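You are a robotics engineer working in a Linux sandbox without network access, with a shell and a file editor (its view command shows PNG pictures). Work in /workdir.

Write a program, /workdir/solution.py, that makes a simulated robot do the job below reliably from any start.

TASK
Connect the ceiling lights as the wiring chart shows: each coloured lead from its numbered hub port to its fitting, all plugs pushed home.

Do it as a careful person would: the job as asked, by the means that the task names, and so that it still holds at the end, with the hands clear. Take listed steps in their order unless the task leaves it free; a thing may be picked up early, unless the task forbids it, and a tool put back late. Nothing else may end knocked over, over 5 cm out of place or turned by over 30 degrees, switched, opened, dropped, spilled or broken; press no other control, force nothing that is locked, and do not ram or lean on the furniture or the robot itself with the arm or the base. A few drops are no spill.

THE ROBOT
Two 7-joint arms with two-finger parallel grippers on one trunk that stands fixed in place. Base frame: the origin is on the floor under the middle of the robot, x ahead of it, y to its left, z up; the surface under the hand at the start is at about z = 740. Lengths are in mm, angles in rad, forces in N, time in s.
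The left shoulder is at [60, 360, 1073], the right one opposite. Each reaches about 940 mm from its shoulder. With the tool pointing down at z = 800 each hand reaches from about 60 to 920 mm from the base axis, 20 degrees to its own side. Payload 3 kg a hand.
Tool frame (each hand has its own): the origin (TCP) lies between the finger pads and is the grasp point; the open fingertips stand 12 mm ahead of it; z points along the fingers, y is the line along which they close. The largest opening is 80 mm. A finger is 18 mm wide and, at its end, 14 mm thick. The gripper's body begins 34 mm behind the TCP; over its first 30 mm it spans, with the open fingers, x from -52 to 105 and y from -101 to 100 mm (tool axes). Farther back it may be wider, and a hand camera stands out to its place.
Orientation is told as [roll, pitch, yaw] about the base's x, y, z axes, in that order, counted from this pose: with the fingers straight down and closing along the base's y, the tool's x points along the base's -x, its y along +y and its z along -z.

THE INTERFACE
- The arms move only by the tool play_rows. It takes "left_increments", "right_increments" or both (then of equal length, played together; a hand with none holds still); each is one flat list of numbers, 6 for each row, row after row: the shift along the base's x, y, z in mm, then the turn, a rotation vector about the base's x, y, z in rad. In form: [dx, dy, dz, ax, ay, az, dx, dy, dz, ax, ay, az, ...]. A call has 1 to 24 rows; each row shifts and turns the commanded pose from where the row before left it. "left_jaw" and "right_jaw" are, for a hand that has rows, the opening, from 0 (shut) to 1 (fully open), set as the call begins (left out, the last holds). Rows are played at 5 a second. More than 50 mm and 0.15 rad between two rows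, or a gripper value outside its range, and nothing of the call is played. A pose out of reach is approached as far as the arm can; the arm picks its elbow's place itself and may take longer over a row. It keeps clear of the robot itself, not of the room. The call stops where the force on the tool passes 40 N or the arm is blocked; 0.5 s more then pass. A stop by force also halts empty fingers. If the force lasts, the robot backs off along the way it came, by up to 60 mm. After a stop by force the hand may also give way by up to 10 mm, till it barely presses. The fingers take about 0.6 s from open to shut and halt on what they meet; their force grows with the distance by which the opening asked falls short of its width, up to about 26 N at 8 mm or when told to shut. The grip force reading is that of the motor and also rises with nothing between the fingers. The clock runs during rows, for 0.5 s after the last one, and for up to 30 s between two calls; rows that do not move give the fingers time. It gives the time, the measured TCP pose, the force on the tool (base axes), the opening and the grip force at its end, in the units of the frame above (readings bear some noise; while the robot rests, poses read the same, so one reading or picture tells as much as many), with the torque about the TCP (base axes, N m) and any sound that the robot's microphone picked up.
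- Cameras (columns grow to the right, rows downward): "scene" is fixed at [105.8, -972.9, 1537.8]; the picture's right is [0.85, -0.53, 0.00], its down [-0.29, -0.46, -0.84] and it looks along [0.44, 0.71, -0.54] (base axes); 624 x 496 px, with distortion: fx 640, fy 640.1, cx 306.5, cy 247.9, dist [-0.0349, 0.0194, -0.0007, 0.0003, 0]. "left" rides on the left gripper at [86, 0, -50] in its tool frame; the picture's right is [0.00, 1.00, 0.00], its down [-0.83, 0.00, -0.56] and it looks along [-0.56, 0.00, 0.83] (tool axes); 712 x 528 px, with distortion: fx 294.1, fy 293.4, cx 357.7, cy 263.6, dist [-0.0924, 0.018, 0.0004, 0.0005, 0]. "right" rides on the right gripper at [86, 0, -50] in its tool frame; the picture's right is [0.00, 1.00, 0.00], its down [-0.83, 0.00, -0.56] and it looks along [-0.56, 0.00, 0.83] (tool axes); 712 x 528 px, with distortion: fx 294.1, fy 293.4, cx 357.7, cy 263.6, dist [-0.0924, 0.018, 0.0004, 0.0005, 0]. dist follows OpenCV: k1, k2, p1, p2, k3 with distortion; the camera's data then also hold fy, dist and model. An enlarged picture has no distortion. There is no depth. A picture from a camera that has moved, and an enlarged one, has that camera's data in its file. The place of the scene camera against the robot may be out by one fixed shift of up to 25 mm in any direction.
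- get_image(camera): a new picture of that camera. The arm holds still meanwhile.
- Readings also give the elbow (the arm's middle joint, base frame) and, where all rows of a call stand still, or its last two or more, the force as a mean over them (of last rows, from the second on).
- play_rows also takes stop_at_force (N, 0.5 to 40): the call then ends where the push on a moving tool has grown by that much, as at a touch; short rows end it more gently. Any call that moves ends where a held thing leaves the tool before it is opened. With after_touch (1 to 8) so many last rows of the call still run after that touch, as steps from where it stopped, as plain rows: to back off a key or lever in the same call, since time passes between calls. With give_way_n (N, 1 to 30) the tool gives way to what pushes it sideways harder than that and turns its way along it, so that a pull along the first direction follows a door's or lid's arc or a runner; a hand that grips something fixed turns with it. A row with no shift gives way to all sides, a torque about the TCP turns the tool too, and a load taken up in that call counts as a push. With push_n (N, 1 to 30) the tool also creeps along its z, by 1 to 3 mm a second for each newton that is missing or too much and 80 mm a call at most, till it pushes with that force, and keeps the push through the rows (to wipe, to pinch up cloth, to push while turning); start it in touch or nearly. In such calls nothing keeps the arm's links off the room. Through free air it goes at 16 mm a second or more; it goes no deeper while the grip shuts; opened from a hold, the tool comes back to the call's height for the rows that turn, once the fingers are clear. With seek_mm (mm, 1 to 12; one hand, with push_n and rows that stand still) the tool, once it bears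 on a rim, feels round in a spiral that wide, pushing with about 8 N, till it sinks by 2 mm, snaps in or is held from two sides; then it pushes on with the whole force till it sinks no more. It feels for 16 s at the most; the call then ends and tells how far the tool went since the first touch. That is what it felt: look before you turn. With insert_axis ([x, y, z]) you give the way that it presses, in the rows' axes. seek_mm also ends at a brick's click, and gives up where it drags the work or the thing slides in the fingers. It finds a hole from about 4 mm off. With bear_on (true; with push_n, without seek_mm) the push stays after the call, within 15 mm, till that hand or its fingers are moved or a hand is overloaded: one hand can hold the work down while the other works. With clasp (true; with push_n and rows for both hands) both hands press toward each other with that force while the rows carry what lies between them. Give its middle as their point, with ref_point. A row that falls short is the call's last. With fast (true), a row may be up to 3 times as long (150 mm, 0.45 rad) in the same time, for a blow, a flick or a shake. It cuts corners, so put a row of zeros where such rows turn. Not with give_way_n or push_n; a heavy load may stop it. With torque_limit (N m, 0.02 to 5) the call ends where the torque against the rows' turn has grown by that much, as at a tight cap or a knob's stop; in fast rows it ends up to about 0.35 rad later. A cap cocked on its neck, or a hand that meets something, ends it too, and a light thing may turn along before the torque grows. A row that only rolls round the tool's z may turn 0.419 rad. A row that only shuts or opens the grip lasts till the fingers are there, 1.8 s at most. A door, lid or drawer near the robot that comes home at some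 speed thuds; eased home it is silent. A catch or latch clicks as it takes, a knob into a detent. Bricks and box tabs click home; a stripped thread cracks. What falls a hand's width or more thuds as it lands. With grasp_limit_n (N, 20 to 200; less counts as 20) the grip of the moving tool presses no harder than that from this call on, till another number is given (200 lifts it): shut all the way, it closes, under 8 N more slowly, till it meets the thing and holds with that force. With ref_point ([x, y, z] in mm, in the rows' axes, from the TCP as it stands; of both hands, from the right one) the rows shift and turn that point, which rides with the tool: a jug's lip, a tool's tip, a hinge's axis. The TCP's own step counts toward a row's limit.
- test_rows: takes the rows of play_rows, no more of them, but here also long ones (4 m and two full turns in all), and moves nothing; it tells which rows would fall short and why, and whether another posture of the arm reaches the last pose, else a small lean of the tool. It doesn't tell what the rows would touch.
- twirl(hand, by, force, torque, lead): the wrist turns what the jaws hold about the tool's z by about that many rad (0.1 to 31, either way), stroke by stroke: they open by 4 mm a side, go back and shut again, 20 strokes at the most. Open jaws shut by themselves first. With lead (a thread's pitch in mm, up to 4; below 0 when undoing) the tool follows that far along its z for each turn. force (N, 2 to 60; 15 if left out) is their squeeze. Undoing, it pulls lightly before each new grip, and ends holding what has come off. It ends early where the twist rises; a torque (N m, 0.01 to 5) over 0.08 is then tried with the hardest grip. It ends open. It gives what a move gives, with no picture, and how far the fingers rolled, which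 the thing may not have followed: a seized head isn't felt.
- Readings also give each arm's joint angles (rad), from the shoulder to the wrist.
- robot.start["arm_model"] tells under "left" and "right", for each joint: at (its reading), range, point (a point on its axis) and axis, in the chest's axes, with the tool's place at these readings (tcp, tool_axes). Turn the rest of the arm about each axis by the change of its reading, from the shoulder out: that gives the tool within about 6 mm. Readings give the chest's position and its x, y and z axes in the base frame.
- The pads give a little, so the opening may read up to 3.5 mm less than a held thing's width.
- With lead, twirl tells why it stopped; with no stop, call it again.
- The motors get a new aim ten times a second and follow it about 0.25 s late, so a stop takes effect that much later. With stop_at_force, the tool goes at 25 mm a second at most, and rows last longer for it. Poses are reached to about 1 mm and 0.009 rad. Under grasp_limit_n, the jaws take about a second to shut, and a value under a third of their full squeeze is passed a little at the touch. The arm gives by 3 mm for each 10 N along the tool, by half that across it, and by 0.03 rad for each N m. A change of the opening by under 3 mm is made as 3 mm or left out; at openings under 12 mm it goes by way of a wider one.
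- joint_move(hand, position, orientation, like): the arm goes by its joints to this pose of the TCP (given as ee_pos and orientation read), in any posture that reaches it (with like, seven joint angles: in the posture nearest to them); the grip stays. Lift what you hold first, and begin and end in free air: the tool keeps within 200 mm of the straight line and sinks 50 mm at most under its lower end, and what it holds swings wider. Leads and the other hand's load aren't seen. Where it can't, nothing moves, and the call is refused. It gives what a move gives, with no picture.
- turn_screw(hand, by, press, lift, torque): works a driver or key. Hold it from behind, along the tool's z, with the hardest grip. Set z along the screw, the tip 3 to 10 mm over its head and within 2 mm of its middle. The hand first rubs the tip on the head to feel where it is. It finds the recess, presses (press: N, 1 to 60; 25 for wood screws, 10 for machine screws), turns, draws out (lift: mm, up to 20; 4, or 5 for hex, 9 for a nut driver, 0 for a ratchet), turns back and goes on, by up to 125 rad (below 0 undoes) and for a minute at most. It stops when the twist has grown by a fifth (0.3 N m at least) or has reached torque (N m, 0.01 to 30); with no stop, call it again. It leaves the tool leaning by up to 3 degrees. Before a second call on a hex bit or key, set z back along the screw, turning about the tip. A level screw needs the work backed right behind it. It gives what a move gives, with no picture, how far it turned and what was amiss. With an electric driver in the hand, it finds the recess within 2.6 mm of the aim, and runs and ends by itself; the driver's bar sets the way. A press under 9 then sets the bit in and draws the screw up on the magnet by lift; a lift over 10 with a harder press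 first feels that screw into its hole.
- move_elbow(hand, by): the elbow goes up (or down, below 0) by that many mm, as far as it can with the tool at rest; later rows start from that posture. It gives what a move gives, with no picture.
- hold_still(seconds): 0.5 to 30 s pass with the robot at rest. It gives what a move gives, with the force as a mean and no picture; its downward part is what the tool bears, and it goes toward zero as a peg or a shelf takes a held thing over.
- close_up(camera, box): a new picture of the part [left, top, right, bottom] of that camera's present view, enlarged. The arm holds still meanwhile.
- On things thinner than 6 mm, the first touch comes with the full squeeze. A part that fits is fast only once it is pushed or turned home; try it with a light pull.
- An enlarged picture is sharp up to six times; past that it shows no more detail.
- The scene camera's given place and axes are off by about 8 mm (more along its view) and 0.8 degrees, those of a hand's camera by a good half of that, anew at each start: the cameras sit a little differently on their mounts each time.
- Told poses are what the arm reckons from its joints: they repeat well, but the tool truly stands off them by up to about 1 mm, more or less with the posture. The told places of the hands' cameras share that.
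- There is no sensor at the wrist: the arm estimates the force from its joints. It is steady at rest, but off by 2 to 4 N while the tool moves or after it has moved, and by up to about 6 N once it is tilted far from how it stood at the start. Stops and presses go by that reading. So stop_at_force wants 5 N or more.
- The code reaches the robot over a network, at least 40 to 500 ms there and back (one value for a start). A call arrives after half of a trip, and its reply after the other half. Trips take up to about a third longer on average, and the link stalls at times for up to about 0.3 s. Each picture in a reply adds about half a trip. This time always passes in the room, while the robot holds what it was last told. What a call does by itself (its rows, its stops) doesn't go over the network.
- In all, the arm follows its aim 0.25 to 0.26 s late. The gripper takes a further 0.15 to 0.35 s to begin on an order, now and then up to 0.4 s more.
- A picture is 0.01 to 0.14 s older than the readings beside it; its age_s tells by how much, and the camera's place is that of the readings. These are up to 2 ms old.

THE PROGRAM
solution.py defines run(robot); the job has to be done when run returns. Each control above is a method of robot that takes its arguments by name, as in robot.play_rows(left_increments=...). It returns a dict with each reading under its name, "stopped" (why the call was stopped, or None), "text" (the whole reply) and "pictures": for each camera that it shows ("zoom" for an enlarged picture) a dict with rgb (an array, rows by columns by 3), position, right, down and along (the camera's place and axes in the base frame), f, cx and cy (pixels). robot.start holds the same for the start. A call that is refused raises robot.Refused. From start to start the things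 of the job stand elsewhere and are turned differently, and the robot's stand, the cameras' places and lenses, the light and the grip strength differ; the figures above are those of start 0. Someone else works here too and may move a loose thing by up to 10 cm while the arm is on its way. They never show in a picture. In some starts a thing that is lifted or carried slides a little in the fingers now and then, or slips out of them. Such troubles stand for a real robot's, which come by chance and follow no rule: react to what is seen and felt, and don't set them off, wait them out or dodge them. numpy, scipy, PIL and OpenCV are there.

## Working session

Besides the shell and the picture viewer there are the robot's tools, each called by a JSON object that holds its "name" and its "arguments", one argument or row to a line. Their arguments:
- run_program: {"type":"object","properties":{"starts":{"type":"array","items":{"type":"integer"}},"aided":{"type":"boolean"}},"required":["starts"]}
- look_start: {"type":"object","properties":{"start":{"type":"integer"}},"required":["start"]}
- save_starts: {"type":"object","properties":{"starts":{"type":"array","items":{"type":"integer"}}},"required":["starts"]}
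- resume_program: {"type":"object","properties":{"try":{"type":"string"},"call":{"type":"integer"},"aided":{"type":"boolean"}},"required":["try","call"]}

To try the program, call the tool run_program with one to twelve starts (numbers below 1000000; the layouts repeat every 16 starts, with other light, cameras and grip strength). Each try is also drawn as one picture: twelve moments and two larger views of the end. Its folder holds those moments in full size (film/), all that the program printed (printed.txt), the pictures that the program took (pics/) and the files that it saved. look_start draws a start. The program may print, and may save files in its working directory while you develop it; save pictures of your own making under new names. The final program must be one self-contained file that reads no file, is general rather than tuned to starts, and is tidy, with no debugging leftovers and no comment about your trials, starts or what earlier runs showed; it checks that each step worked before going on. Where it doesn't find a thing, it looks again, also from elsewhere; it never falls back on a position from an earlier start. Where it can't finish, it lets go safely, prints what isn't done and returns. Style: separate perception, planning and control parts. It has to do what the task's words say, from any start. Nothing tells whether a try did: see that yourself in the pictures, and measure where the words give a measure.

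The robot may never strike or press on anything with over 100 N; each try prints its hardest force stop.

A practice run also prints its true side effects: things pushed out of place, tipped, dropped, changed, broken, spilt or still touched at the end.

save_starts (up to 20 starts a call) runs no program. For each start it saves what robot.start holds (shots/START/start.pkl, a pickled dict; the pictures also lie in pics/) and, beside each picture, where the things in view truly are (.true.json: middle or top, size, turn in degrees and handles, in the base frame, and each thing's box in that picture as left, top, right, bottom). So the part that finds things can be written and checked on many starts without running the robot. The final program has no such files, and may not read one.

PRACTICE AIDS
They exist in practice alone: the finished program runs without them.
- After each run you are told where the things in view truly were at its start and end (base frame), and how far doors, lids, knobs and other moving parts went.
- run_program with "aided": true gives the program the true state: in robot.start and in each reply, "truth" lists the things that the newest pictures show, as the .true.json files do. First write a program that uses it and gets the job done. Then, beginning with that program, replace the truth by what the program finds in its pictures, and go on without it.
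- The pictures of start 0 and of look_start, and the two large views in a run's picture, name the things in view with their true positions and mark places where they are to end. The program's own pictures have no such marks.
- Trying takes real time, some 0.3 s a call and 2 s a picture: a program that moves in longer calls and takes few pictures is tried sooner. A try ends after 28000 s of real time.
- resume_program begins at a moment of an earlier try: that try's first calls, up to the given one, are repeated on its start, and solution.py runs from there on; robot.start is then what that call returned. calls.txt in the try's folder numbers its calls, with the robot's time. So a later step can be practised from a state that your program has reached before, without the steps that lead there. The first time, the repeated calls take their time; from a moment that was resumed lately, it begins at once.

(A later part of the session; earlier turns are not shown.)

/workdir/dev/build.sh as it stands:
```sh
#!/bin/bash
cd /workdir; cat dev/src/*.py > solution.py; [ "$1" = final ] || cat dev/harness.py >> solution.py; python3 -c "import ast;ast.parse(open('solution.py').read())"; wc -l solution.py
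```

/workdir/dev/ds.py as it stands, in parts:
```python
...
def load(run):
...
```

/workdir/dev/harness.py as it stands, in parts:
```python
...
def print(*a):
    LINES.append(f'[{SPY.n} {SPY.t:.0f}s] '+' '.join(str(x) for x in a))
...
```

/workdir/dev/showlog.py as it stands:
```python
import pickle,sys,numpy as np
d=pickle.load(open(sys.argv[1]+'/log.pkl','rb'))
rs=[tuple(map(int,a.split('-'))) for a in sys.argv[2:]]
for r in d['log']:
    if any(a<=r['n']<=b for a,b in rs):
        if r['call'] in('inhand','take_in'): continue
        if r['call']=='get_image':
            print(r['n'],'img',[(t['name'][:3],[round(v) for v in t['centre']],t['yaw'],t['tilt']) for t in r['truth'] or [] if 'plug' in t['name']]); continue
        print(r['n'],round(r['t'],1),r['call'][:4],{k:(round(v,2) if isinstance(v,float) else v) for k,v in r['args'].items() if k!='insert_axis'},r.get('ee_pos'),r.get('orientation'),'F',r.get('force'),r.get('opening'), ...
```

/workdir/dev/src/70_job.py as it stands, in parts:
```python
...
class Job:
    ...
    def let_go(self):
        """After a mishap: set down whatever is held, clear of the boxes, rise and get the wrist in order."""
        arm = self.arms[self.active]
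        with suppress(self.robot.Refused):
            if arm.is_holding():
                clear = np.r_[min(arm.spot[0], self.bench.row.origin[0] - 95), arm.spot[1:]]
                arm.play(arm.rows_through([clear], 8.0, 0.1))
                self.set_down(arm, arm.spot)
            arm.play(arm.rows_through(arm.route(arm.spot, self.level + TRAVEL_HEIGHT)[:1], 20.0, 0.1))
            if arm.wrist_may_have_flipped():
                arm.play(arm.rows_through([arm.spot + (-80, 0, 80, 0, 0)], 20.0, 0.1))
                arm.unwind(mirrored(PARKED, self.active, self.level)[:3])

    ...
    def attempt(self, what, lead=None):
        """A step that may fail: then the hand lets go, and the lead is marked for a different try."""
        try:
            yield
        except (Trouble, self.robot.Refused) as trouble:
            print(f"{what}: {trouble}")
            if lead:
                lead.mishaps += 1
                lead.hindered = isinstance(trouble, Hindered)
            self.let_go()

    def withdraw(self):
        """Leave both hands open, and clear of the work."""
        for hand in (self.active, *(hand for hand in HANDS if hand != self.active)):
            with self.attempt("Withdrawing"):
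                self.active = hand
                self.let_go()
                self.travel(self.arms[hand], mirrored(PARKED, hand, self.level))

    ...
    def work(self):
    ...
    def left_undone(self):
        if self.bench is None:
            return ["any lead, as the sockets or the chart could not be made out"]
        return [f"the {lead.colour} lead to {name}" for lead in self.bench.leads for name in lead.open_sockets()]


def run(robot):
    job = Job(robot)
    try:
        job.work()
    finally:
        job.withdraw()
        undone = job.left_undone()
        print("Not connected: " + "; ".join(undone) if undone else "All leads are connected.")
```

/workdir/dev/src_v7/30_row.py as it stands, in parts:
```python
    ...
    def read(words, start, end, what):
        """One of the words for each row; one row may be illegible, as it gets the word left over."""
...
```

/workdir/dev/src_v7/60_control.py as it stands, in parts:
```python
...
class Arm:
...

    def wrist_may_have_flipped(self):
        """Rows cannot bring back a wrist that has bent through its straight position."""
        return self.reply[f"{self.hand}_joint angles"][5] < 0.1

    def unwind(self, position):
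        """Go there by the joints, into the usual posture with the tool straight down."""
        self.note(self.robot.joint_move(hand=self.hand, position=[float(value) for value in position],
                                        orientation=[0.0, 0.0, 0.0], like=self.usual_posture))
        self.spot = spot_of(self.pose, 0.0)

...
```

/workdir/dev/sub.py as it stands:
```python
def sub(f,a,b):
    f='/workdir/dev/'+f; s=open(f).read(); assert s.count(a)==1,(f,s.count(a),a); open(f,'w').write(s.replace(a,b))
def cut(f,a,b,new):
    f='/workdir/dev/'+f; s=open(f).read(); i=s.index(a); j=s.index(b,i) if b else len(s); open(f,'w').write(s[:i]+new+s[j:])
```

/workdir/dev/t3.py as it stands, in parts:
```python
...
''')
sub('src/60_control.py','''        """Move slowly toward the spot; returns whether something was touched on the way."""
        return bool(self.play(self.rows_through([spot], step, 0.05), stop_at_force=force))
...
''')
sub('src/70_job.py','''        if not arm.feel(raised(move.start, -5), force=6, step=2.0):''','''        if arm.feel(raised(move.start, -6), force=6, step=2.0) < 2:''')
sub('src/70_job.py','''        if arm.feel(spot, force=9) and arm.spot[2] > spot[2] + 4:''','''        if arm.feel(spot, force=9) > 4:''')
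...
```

```bash
cd /workdir; python dev/showlog.py runs/041_start212 217-223 | cut -c1-220; python dev/showlog.py runs/041_start209 289-294 | cut -c1-220; python dev/showlog.py runs/041_start212 322-326 | cut -c1-260;  python dev/showlog.py runs/041_start212 338-363 | cut -c1-200
```

```text
217 img [('whi', [652, 104, 749], -92.0, 90), ('whi', [655, 158, 749], -92.0, 90), ('red', [653, 293, 749], -89.0, 90), ('red', [650, 321, 749], -91.0, 90), ('blu', [654, -422, 749], -89.0, 90), ('blu', [650, -393, 749],
218 494.9 play {'left_jaw': np.float64(0.49)} [637.9, 104.4, 797.2] [-0.002, 0.452, 3.112] F [-0.4, -0.3, 1.2] 39.5 0.0   
219 497.4 play {'stop_at_force': 9} [637.7, 103.8, 759.2] [-0.002, 0.452, 3.112] F [0.8, -1.9, 2.6] 39.5 0.1   
220 498.6 play {'left_jaw': 0.0} [637.7, 103.8, 759.1] [-0.002, 0.452, 3.112] F [0.8, -1.8, 2.7] 27.4 35.2   
221 499.8 play {} [637.3, 104.3, 810.6] [-0.002, 0.452, 3.112] F [1.3, 0.1, -0.6] 0.0 27.3 stopped in row 4 (left hand): the held thing left the tool; the commanded pose is now the measured one  
222 501.1 play {} [637.8, 105.3, 880.0] [-0.002, 0.452, 3.112] F [1.0, -1.6, -0.8] 0.0 26.8   
223 505.7 play {'left_jaw': 1.0} [637.8, 111.9, 891.1] [0.0, 0.216, -0.59] F [-0.6, -0.3, 0.1] 79.8 0.1   
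289 754.1 play {} [635.2, -154.2, 796.6] [-0.002, 0.452, -3.105] F [2.6, 1.8, -0.8] 39.4 0.0   
290 757.0 play {'stop_at_force': 9} [634.6, -154.2, 758.9] [-0.002, 0.452, -3.103] F [2.3, -0.4, -1.4] 39.4 0.1   
291 758.6 play {'right_jaw': 0.0} [634.8, -154.2, 759.2] [0.003, 0.443, -3.102] F [0.7, 0.0, -1.4] 27.2 44.1   
292 760.3 play {} [635.1, -154.3, 811.4] [0.003, 0.443, -3.102] F [1.9, 0.4, -1.5] 27.2 43.8   
293 761.9 play {} [673.6, -108.4, 811.1] [-0.001, 0.45, -3.126] F [1.2, -0.7, -2.6] 0.0 30.3 stopped in row 4 (right hand): the held thing left the tool; the commanded pose is now the measured one  
294 763.6 play {} [673.3, -108.1, 879.8] [-0.003, 0.452, -3.126] F [2.4, 0.7, -1.1] 0.0 30.1   
322 img [('whi', [761, 28, 770], -90.0, 90), ('whi', [761, 132, 770], -90.0, 90), ('red', [653, 266, 749], -92.0, 90), ('red', [650, 321, 749], -91.0, 90), ('blu', [654, -422, 749], -89.0, 90), ('blu', [650, -393, 749], -91.0, 90), ('bla', [761, -232, 770], -9
323 704.6 test {} None None F None None None   ['row 9 (row 9: joint 1, 2 at its end (1 is at the shoulder); short by 60.0 mm and 0.0 rad; another posture of the arm reaches the last pose)']
324 704.6 test {} None None F None None None   ['row 9 (row 9: joint 1, 2 at its end (1 is at the shoulder); short by 13.0 mm and 0.0 rad; another posture of the arm reaches the last pose)']
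325 704.6 test {} None None F None None None   ['row 9 (row 9: joint 1, 2 at its end (1 is at the shoulder); short by 60.0 mm and 0.0 rad; another posture of the arm reaches the last pose)']
326 704.6 test {} None None F None None None   ['row 9 (row 9: joint 1, 2 at its end (1 is at the shoulder); short by 13.0 mm and 0.0 rad; another posture of the arm reaches the last pose)']
338 img [('whi', [761, 28, 770], -90.0, 90), ('whi', [761, 132, 770], -90.0, 90), ('red', [652, 240, 749], -95.0, 90), ('red', [650, 321, 749], -92.0, 90), ('blu', [654, -422, 749], -89.0, 90), ('blu'
339 728.9 test {} None None F None None None   ['row 9 (row 9: joint 1, 2 at its end (1 is at the shoulder); short by 60.0 mm and 0.0 rad; another posture of the arm reaches the last pose)']
340 728.9 test {} None None F None None None   ['row 9 (row 9: joint 1, 2 at its end (1 is at the shoulder); short by 13.0 mm and 0.0 rad; another posture of the arm reaches the last pose)']
341 728.9 test {} None None F None None None   ['row 9 (row 9: joint 1, 2 at its end (1 is at the shoulder); short by 60.0 mm and 0.0 rad; another posture of the arm reaches the last pose)']
342 728.9 test {} None None F None None None   ['row 10 (row 10: joint 1, 2 at its end (1 is at the shoulder); short by 60.0 mm and 0.0 rad; another posture of the arm reaches the last pose)']
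343 728.9 test {} None None F None None None   ['row 9 (row 9: joint 1, 2 at its end (1 is at the shoulder); short by 11.0 mm and 0.0 rad; another posture of the arm reaches the last pose)']
344 728.9 test {} None None F None None None   ['row 10 (row 10: joint 1, 2 at its end (1 is at the shoulder); short by 13.0 mm and 0.0 rad; another posture of the arm reaches the last pose)']
345 728.9 test {} None None F None None None   ['row 9 (row 9: joint 1, 2 at its end (1 is at the shoulder); short by 60.0 mm and 0.0 rad; another posture of the arm reaches the last pose)']
346 728.9 test {} None None F None None None   ['row 10 (row 10: joint 1, 2 at its end (1 is at the shoulder); short by 60.0 mm and 0.0 rad; another posture of the arm reaches the last pose)']
347 728.9 test {} None None F None None None   ['row 9 (row 9: joint 1, 2 at its end (1 is at the shoulder); short by 13.0 mm and 0.0 rad; another posture of the arm reaches the last pose)']
348 728.9 test {} None None F None None None   ['row 10 (row 10: joint 1, 2 at its end (1 is at the shoulder); short by 13.0 mm and 0.0 rad; another posture of the arm reaches the last pose)']
349 734.8 play {'left_jaw': 1.0} [449.5, 520.4, 1050.0] [0.0, -0.002, 0.005] F [-1.0, -1.7, 0.4] 79.8 0.1   
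350 734.8 test {} None None F None None None   
351 739.4 play {'right_jaw': 1.0} [583.8, 25.3, 928.5] [0.005, 0.319, 2.536] F [-1.4, -1.6, 0.2] 80.1 0.2   
352 741.9 play {'right_jaw': 1.0} [637.3, 243.0, 834.1] [0.0, 0.452, -2.735] F [1.4, 0.1, -0.9] 80.1 0.1   
353 img [('whi', [761, 28, 770], -90.0, 90), ('whi', [761, 132, 770], -90.0, 90), ('red', [652, 240, 749], -95.0, 90), ('red', [650, 321, 749], -92.0, 90), ('blu', [654, -422, 749], -89.0, 90), ('blu'
354 743.4 play {'right_jaw': np.float64(0.7)} [637.7, 241.2, 797.2] [-0.002, 0.451, -2.758] F [-0.1, 0.2, 0.3] 56.0 0.1   
355 746.0 play {'stop_at_force': 9} [637.2, 240.9, 758.6] [-0.002, 0.451, -2.758] F [1.2, 1.1, 0.0] 56.0 0.0   
356 747.6 play {'right_jaw': 0.0} [637.3, 240.8, 758.5] [-0.002, 0.45, -2.763] F [1.2, 0.6, -0.6] 27.4 35.2   
357 749.6 play {} [637.6, 240.3, 858.6] [0.0, 0.444, -2.763] F [-0.2, -0.9, -2.2] 27.4 35.0   
358 753.8 play {} [700.7, -22.7, 780.3] [0.005, 0.448, -3.136] F [0.4, -0.9, 0.4] 27.2 35.1   
359 img [('whi', [761, 28, 770], -90.0, 90), ('whi', [761, 132, 770], -90.0, 90), ('red', [725, -23, 772], -90.0, 95), ('red', [644, 292, 749], -30.0, 90), ('blu', [654, -422, 749], -89.0, 90), ('blu'
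360 756.3 play {} [718.0, -24.9, 779.9] [0.0, 0.456, -3.14] F [-1.3, -0.4, -0.4] 27.2 35.4   
361 758.1 play {'stop_at_force': 6} [724.9, -24.0, 779.7] [0.0, 0.456, -3.14] F [-1.3, -0.7, -0.2] 27.2 35.1 stopped in row 6 (right hand): the force on the tool changed by as much as was asked; the c
362 765.9 play {'push_n': 20, 'seek_mm': 5} [733.9, -24.1, 778.0] [-0.002, 0.407, -3.136] F [-0.8, 1.5, -1.5] 27.2 34.7 stopped in row 10 (right hand): it sank and bears again, or is held from two sid
363 768.4 play {'push_n': 25} [737.9, -23.7, 778.3] [0.0, 0.403, -3.142] F [-24.8, -5.2, 6.1] 27.4 34.5  snap 
```

```bash
cd /workdir; cat > /tmp/q.py <<'E'
import pickle,glob,re
for r in sorted(glob.glob('runs/04[0-2]_*')):
    d=pickle.load(open(r+'/log.pkl','rb')); L=open(r+'/lines.txt').read().split('\n')
    o=round(d['info']['sockets']['port 1'][0][1]-78)
    out=[]
    for l in L:
        if re.search('insert (red port|blue port)',l):
            n=int(l[1:].split()[0]); t=0
            for x in d['log']:
                if x['n']>n and x['call']=='test_rows' and x['short']: t+=1
                if x['n']>n and x['call']=='get_image': h=x['hand']; break
            j=next((x['joints'] for x in d['log'] if x['n']>n and 'push_n' in x.get('args',{}) and 'insert_axis' in x['args']),None)
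            out.append((l.split()[3],h,t,j and [j[0],j[1],j[3],j[5]]))
    print(r[5:],o,out)
E
python /tmp/q.py; python - <<'E'
import pickle,glob
f=sorted(glob.glob('/workdir/shots/*/start.pkl'))[0]; s=pickle.load(open(f,'rb'))
print([j['range'] for j in s['arm_model']['left']['joints']] if 'joints' in s['arm_model']['left'] else s['arm_model']['left'])
E
```

```text
040_start1 1 [('red', 'left', 0, [0.4, 1.162, 0.96, 1.107]), ('blue', 'right', 0, [0.038, 1.056, 1.438, 0.585])]
040_start10 -1 [('red', 'left', 0, [0.206, 0.983, 1.461, 0.475]), ('blue', 'right', 0, [0.07, 1.035, 1.443, 0.569])]
040_start13 -100 [('red', 'left', 0, [0.454, 1.136, 1.15, 0.588]), ('blue', 'right', 0, [0.003, 0.904, 1.642, 0.361])]
040_start7 1 [('red', 'left', 0, [0.363, 0.953, 1.494, 0.374]), ('blue', 'right', 0, [0.11, 1.019, 1.447, 0.536])]
041_start208 0 [('red', 'left', 0, [0.209, 0.986, 1.459, 0.466]), ('blue', 'right', 0, [0.155, 0.998, 1.461, 0.501])]
041_start209 0 [('red', 'left', 0, [0.272, 1.286, 0.766, 1.272]), ('blue', 'right', 0, [-0.005, 1.08, 1.435, 0.639])]
041_start210 -1 [('red', 'left', 0, [0.187, 0.983, 1.475, 0.482]), ('blue', 'right', 0, [0.098, 1.028, 1.443, 0.546])]
041_start212 -50 [('red', 'left', 4, [0.133, 0.988, 1.494, 0.511]), ('red', 'right', 10, [0.133, 0.988, 1.494, 0.511]), ('blue', 'right', 0, [0.066, 0.949, 1.557, 0.454])]
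041_start215 0 [('red', 'left', 0, [0.391, 0.953, 1.491, 0.37]), ('blue', 'right', 0, [0.066, 1.035, 1.445, 0.572])]
041_start217 0 [('red', 'left', 0, [0.07, 1.044, 1.433, 0.576]), ('blue', 'right', 0, [0.145, 1.005, 1.452, 0.518])]
041_start218 0 [('red', 'left', 0, [0.213, 0.986, 1.463, 0.464]), ('blue', 'right', 0, [0.099, 1.026, 1.44, 0.562])]
041_start221 -100 [('red', 'left', 0, [0.422, 1.136, 1.157, 0.599]), ('blue', 'right', 0, [0.058, 0.887, 1.648, 0.349])]
042_start211 0 [('red', 'left', 0, [-0.007, 1.091, 1.415, 0.649]), ('blue', 'right', 0, [0.387, 0.948, 1.497, 0.382]), ('blue', 'right', 0, [0.387, 0.948, 1.497, 0.382])]
042_start213 0 [('red', 'left', 0, [0.209, 0.988, 1.459, 0.463]), ('blue', 'right', 0, [0.131, 1.012, 1.442, 0.545])]
042_start214 -51 [('red', 'left', 0, [0.239, 1.072, 1.316, 0.597]), ('blue', 'right', 0, [-0.035, 0.993, 1.545, 0.51])]
042_start216 -1 [('red', 'left', 0, [0.33, 0.96, 1.48, 0.401]), ('blue', 'right', 0, [0.042, 1.052, 1.438, 0.588])]
042_start219 -50 [('red', 'left', 0, [0.208, 1.086, 1.314, 0.6]), ('blue', 'right', 0, [0.049, 0.96, 1.552, 0.459])]
042_start220 -50 [('red', 'left', 0, [0.3, 1.045, 1.342, 0.527]), ('blue', 'right', 0, [0.131, 0.93, 1.566, 0.4])]
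042_start222 -1 [('red', 'left', 0, [0.246, 0.976, 1.464, 0.457]), ('blue', 'right', 0, [0.375, 0.951, 1.496, 0.372]), ('blue', 'right', 0, [0.375, 0.951, 1.496, 0.372])]
042_start223 0 [('red', 'left', 0, [0.143, 1.005, 1.45, 0.517]), ('blue', 'right', 0, [0.222, 0.983, 1.456, 0.471])]
{'at': [0.08674, 0.05114, 0.08203, 2.12232, -0.00524, 0.96831, 0.17139], 'range': [[-2.86234, 2.86234], [-1.72788, 1.72788], [-2.86234, 2.86234], [0.10472, 3.03687], [-2.86234, 2.86234], [-0.57596, 3.12414], [-3.64774, 2.07694]], 'point': [[60.0, 360.0, 0.0], [60.0, 360.0, 0.0], [76.1, 358.6, 315.6], [157.3, 344.8, 311.4], [515.2, 283.2, 161.8], [515.2, 283.2, 161.8], [601.9, 268.2, 54.8]], 'axis': [[0.0, 0.0, -1.0], [0.0866, 0.9962, 0.0], [-0.0509, 0.0044, -0.9987], [0.1678, 0.9858, -0.0042], [-0.8119, 0.1406, 0.5666], [0.1708, 0.9853, 0.0002], [-0.0002, -0.0002, 1.0]], 'slides': [False, False, False, False, False, False, False], 'tcp': [601.9, 268.2, -45.2], 'tool_axes': [[-1.0, 0.0002, -0.0002], [0.0002, 1.0, 0.0002], [0.0002, 0.0002, -1.0]]}
```

```bash
cd /workdir; cat > /tmp/q.py <<'E'
import pickle,glob,re,numpy as np
d=pickle.load(open('runs/041_start212/log.pkl','rb'))
for x in d['log']:
    if 'joints' in x and 305<x['n']<350 and x['call']=='play_rows': print(x['n'],x['ee_pos'],x['orientation'],x['joints'])
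print()
for r in sorted(glob.glob('runs/04[0-2]_*')):
    d=pickle.load(open(r+'/log.pkl','rb'))
    J=np.array([x['joints'] for x in d['log'] if 'joints' in x])
    print(r[5:],J.min(0)[[0,1,2,4,5]].round(1),J.max(0)[[0,1,2,4,5]].round(1),sum(bool(x.get('short')) for x in d['log'] if x['call']=='test_rows'))
E
python /tmp/q.py
```

```text
306 [744.6, -232.0, 782.1] [0.003, 0.431, 3.14] [-0.08, 0.815, 0.213, 1.789, -0.995, 0.204, -2.161]
307 [744.5, -232.0, 782.1] [0.003, 0.431, 3.14] [-0.08, 0.815, 0.213, 1.787, -0.993, 0.204, -2.161]
308 [719.9, -232.1, 835.9] [0.003, 0.431, 3.138] [-0.136, 0.646, 0.276, 1.941, -0.956, 0.232, -2.187]
309 [719.4, -232.1, 880.2] [-0.004, 0.428, 3.138] [-0.216, 0.56, 0.377, 1.981, -0.857, 0.295, -2.29]
310 [503.7, -461.7, 1016.8] [-0.002, 0.084, 0.629] [-0.328, -0.182, 0.122, 2.412, -0.051, 0.965, -0.808]
311 [449.5, -519.9, 1050.5] [0.004, 0.0, -0.002] [-0.447, -0.36, 0.052, 2.506, 0.026, 0.995, -0.408]
312 [632.2, 306.8, 894.9] [-0.002, 0.103, 0.0] [2.136, -0.88, -1.904, 1.977, -0.908, 1.145, 0.661]
315 [646.4, 287.3, 845.8] [0.003, 0.0, -1.571] [2.143, -1.119, -1.874, 1.974, -1.239, 1.136, -0.738]
316 [647.0, 287.1, 800.8] [0.002, 0.0, -1.569] [2.187, -1.169, -1.958, 1.95, -1.306, 1.082, -0.719]
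317 [647.4, 287.4, 770.4] [-0.005, -0.003, -1.578] [2.217, -1.213, -2.009, 1.922, -1.34, 1.054, -0.724]
318 [647.2, 261.1, 770.5] [0.002, 0.0, -1.576] [2.267, -1.216, -2.009, 1.909, -1.347, 1.058, -0.677]
319 [646.8, 261.1, 788.6] [0.0, -0.002, -1.576] [2.25, -1.194, -1.977, 1.927, -1.321, 1.075, -0.684]
320 [646.6, 261.7, 880.3] [0.0, -0.002, -1.576] [2.169, -1.082, -1.817, 1.962, -1.18, 1.182, -0.726]
321 [630.8, 306.8, 896.0] [0.0, 0.096, 0.004] [2.128, -0.878, -1.897, 1.988, -0.916, 1.14, 0.672]
327 [630.8, 306.6, 896.0] [0.0, 0.096, 0.002] [2.128, -0.878, -1.897, 1.988, -0.916, 1.141, 0.67]
328 [636.4, 281.5, 895.8] [0.002, 0.105, 0.702] [2.199, -0.808, -1.97, 1.99, -0.791, 1.028, 1.325]
331 [645.3, 265.2, 844.9] [0.002, 0.0, -0.002] [2.272, -0.932, -2.021, 1.979, -1.058, 0.981, 0.798]
332 [646.1, 266.1, 801.3] [0.002, 0.0, -0.002] [2.323, -0.997, -2.101, 1.955, -1.127, 0.93, 0.826]
333 [647.0, 266.3, 770.4] [-0.005, -0.004, -0.002] [2.354, -1.049, -2.155, 1.93, -1.178, 0.892, 0.843]
334 [646.3, 241.2, 770.2] [-0.002, -0.005, 0.009] [2.403, -1.056, -2.154, 1.916, -1.182, 0.901, 0.894]
335 [645.7, 239.8, 787.4] [0.004, 0.0, 0.009] [2.388, -1.03, -2.124, 1.927, -1.155, 0.929, 0.885]
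336 [646.0, 240.6, 880.7] [0.0, 0.0, 0.007] [2.278, -0.906, -1.95, 1.965, -1.011, 1.04, 0.82]
337 [635.6, 280.2, 895.1] [-0.006, 0.101, 0.695] [2.189, -0.82, -1.958, 1.995, -0.812, 1.025, 1.332]
349 [449.5, 520.4, 1050.0] [0.0, -0.002, 0.005] [0.949, -0.997, -1.129, 2.433, -0.883, 1.389, 0.314]

040_start1 [-0.9 -0.6 -1.  -2.3 -0.5] [1.2 1.2 0.9 1.  1.7] 0
040_start10 [-0.7 -0.4 -0.6 -1.8 -0.4] [0.8 1.2 0.6 0.3 1.7] 0
040_start13 [-0.7 -0.5 -0.7 -1.3 -0.4] [0.8 1.1 0.6 0.2 1.3] 0
040_start7 [-0.6 -0.6 -0.9 -2.9 -0.6] [1.  1.2 0.6 0.7 1.7] 0
041_start208 [-0.7 -0.4 -0.5 -1.9 -0.1] [0.7 1.2 0.6 0.3 1.3] 0
041_start209 [-0.9 -0.7 -1.  -1.9 -0.2] [1.  1.3 0.9 1.  1.7] 0
041_start210 [-0.7 -0.4 -0.6 -1.9 -0. ] [0.7 1.2 0.6 0.4 1.3] 0
041_start212 [-0.6 -1.4 -2.2 -1.9 -0.1] [2.9 1.3 0.5 0.9 1.5] 14
041_start215 [-0.6 -0.6 -0.9 -1.8 -0.3] [1.  1.2 0.6 0.7 1.6] 0
041_start217 [-0.9 -0.4 -1.  -2.9 -0.6] [0.9 1.3 1.1 0.2 1.3] 0
041_start218 [-0.7 -0.4 -0.6 -1.9 -0.4] [0.7 1.2 0.5 0.3 1.6] 0
041_start221 [-0.7 -0.5 -0.7 -1.3 -0.3] [0.8 1.2 0.6 0.4 1.3] 0
042_start211 [-1.  -0.5 -0.7 -1.9 -0.3] [0.7 1.1 0.9 0.7 1.2] 0
042_start213 [-0.7 -0.4 -0.3 -2.  -0.2] [0.8 1.2 0.5 0.2 1.3] 0
042_start214 [-0.7 -0.4 -0.3 -1.9  0. ] [0.7 1.2 0.6 0.1 1.3] 0
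042_start216 [-0.6 -0.5 -0.8 -1.9 -0.3] [0.9 1.2 0.6 0.5 1.3] 0
042_start219 [-0.7 -0.4 -0.4 -1.9 -0. ] [0.7 1.2 0.7 0.1 1.2] 0
042_start220 [-0.6 -0.4 -0.6 -2.  -0.3] [0.8 1.2 0.5 0.4 1.3] 0
042_start222 [-0.7 -0.5 -0.7 -1.3 -0.4] [0.8 1.  0.7 0.5 1.2] 0
042_start223 [-0.7 -0.5 -0.7 -1.8 -0.3] [0.9 1.1 0.7 0.4 1.6] 0
```

```bash
cd /workdir; sed -n 1,14p runs/041_start217/lines.txt | cut -c1-120; cat > /tmp/q.py <<'E'
import pickle,glob,re,numpy as np
d=pickle.load(open('runs/041_start217/log.pkl','rb'))
for x in d['log']:
    if 'joints' in x and 138<x['n']<162 and x['call']!='get_image': print(x['n'],x['ee_pos'],x['orientation'],x['opening'],x['joints'])
E
python /tmp/q.py
```

```text
[36 82s] slide black [666.6, 112.5, 770.3, 0.0, 0.0] [-9.  7.]
[45 100s] slide black [721.3, 140.6, 772.4, 0.0, 0.3] [-30.  -7.]
[54 120s] carry black x2 [671.7, 128.9, 759.1, -4.2, -0.5] [-31. -46.]
[72 167s] slide white [610.8, -173.7, 770.3, 0.0, 0.0] [25. 10.]
[82 192s] carry white x2 [655.3, -156.0, 756.3, -1.2, -0.0] [-10. 349.]
[100 240s] carry black x2 [645.7, 82.4, 756.3, 0.0, 0.0] [  -1. -275.]
[118 286s] slide blue [646.1, 365.1, 770.3, 1.0, 0.0] [16. 22.]
[128 309s] carry blue x2 [671.8, 399.0, 756.3, -0.6, -0.0] [ -27. -317.]
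[147 358s] slide red [735.0, -303.6, 773.2, 3.1, -0.6] [ -4. -27.]
[156 383s]    REACH row 4 (row 4 joint 5, 6 at its end (1 is at the shoulder); short by 1.0 mm and 0.087 rad)
[156 383s] Laying out the red lead: the right arm cannot get there
[158 386s] UNWIND
[161 393s] carry red x2 [726.5, -352.9, 758.1, 2.9, -0.2] [-80. 270.]
[178 438s] carry blue x2 [647.8, 82.5, 756.3, -0.0, 0.0] [  -4. -440.]
139 [645.9, 81.9, 756.7] [-0.003, 0.002, 3.14] 55.0 [0.103, 0.829, 0.356, 1.763, -0.456, 0.634, -2.417]
140 [646.0, 82.0, 754.7] [-0.003, 0.002, 3.14] 67.1 [0.105, 0.833, 0.354, 1.761, -0.457, 0.63, -2.417]
141 [645.5, 82.2, 770.4] [-0.003, 0.002, 3.14] 67.1 [0.093, 0.798, 0.368, 1.777, -0.449, 0.649, -2.423]
142 [645.4, 82.1, 770.6] [-0.003, 0.002, 3.14] 79.9 [0.093, 0.798, 0.368, 1.778, -0.447, 0.649, -2.423]
143 [645.2, 82.5, 881.1] [0.009, 0.005, 3.138] 79.9 [0.009, 0.586, 0.475, 1.829, -0.353, 0.803, -2.484]
144 [489.3, 432.2, 1017.0] [-0.007, -0.002, -0.626] 79.9 [-0.328, -0.269, 0.157, 2.51, 0.061, 0.901, -0.84]
145 [449.8, 519.2, 1050.6] [-0.001, -0.005, 0.004] 79.9 [-0.489, -0.361, 0.096, 2.508, 0.045, 0.991, -0.421]
146 [702.1, -335.7, 895.0] [0.0, 0.099, -0.002] 79.9 [0.052, 0.539, -0.017, 1.756, 0.016, 0.946, 0.028]
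149 [727.3, -310.4, 883.6] [-0.002, 0.504, 2.515] 0.0 [-0.012, 0.513, 0.099, 1.95, -0.944, 0.45, -1.632]
150 [733.6, -303.6, 848.3] [0.005, 0.603, -3.136] 0.0 [-0.033, 0.637, -0.021, 1.911, -1.333, -0.037, -1.847]
151 [736.0, -304.2, 803.2] [-0.007, 0.597, 3.138] 0.0 [0.108, 0.771, -0.199, 1.778, -1.553, -0.138, -1.538]
152 [734.0, -303.0, 773.2] [0.007, 0.601, -3.139] 0.0 [0.037, 0.838, -0.098, 1.679, -1.895, -0.075, -1.232]
153 [733.6, -328.4, 773.0] [-0.007, 0.604, 3.136] 0.0 [-0.063, 0.845, -0.031, 1.662, -2.011, -0.079, -1.18]
154 [732.7, -330.2, 789.6] [0.002, 0.597, 3.14] 0.0 [0.042, 0.81, -0.162, 1.691, -1.887, -0.141, -1.244]
155 [733.1, -330.2, 880.3] [0.0, 0.597, 3.138] 0.0 [0.49, 0.806, -0.742, 1.635, -1.916, -0.483, -0.935]
156 [728.2, -331.6, 882.0] [0.0, 0.536, 2.725] 79.5 [0.499, 0.888, -0.595, 1.328, -2.861, -0.569, 0.415]
157 [728.6, -331.3, 881.9] [0.001, 0.536, 2.726] 79.5 [0.499, 0.892, -0.597, 1.325, -2.861, -0.571, 0.415]
158 [648.2, -330.9, 961.4] [0.0, 0.536, 2.726] 79.5 [0.887, 0.651, -1.021, 1.751, -2.595, -0.567, 0.127]
159 [450.0, -519.9, 1050.2] [-0.004, 0.002, 0.0] 79.5 [-0.04, -0.379, -0.332, 2.505, -0.148, 1.002, -0.271]
160 [705.7, -349.4, 895.1] [0.005, 0.094, 0.696] 79.5 [0.152, 0.541, -0.14, 1.763, 0.021, 0.92, -0.681]
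```

```bash
cd /workdir/dev; cat > /tmp/e.py <<'E'
from sub import *
cut('src/60_control.py','    def wrist_may_have_flipped','    def unwind','''    def is_contorted(self):
        """Rows cannot bring back a wrist that has bent through straight, or an upper arm that has rolled over."""
        angles = self.reply[f"{self.hand}_joint angles"]
        return angles[5] < 0.1 or abs(angles[2]) > np.pi / 2

''')
sub('src/70_job.py','arm.wrist_may_have_flipped()','arm.is_contorted()')
sub('src/70_job.py','rise and get the wrist in order','rise and get the arm in order')
sub('src/70_job.py','except (Trouble, self.robot.Refused) as trouble:','except (Trouble, self.robot.Refused, ValueError, cv2.error) as trouble:')
cut('src/70_job.py','def run(robot):',None,'''def run(robot):
    job = Job(robot)
    try:
        job.work()
    except Exception as error:
        print(f"Stopped early: {error!r}")
    job.withdraw()
    undone = job.left_undone()
    print("Not connected: " + "; ".join(undone) if undone else "All leads are connected.")
''')
E
PYTHONPATH=. python /tmp/e.py; ./build.sh; awk 'length>120' src/*.py; python - <<'E'
import ast,re,glob
s=''.join(open(f).read() for f in sorted(glob.glob('/workdir/dev/src/*.py')))
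t=ast.parse(s); names=set()
for n in ast.walk(t):
    if isinstance(n,(ast.FunctionDef,ast.ClassDef)): names.add(n.name)
    if isinstance(n,ast.Name) and isinstance(n.ctx,ast.Store): names.add(n.id)
    if isinstance(n,ast.Attribute) and isinstance(n.ctx,ast.Store): names.add(n.attr)
    if isinstance(n,ast.arg): names.add(n.arg)
    if isinstance(n,ast.alias): names.add(n.asname or n.name)
print([k for k in names if len(re.findall(r'\b'+k+r'\b',s))<2])
for f in ast.walk(t):
    if isinstance(f,ast.FunctionDef):
        used={n.id for n in ast.walk(f) if isinstance(n,ast.Name) and isinstance(n.ctx,ast.Load)}
        st={n.id for n in ast.walk(f) if isinstance(n,ast.Name) and isinstance(n.ctx,ast.Store)}|{a.arg for a in f.args.args}
        u=st-used-{'_','self'}
        if u: print(f.name,u)
print([i for i,l in enumerate(s.split('\n')) if l.startswith('# ====') and s.split('\n')[i+1].startswith('# ') and not (s.split('\n')[i-1]=='' and s.split('\n')[i-2]=='') and not s.split('\n')[i-1].startswith('#')])
E
```

```text
1662 solution.py
['run']
[632, 1039]
```

```bash
cd /workdir/dev; for f in src/*.py; do python - "$f" <<'E'
import sys
f=sys.argv[1]; s=open(f).read().rstrip('\n')+'\n'
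open(f,'w').write(s+('' if '70_' in f else '\n\n'))
E
done; ./build.sh; grep -n -B4 '^# Planning\|^# Control' ../solution.py | cut -c1-60
```

```text
1666 solution.py
632-    return kept
633-
634-
635-# ======================================================
636:# Planning
--
1041-        return []
1042-
1043-
1044-# =====================================================
1045:# Control: one arm
--
1168-        return View(reply["pictures"]["zoom"], self.mou
1169-
1170-
1171-# =====================================================
1172:# Control: the job
```

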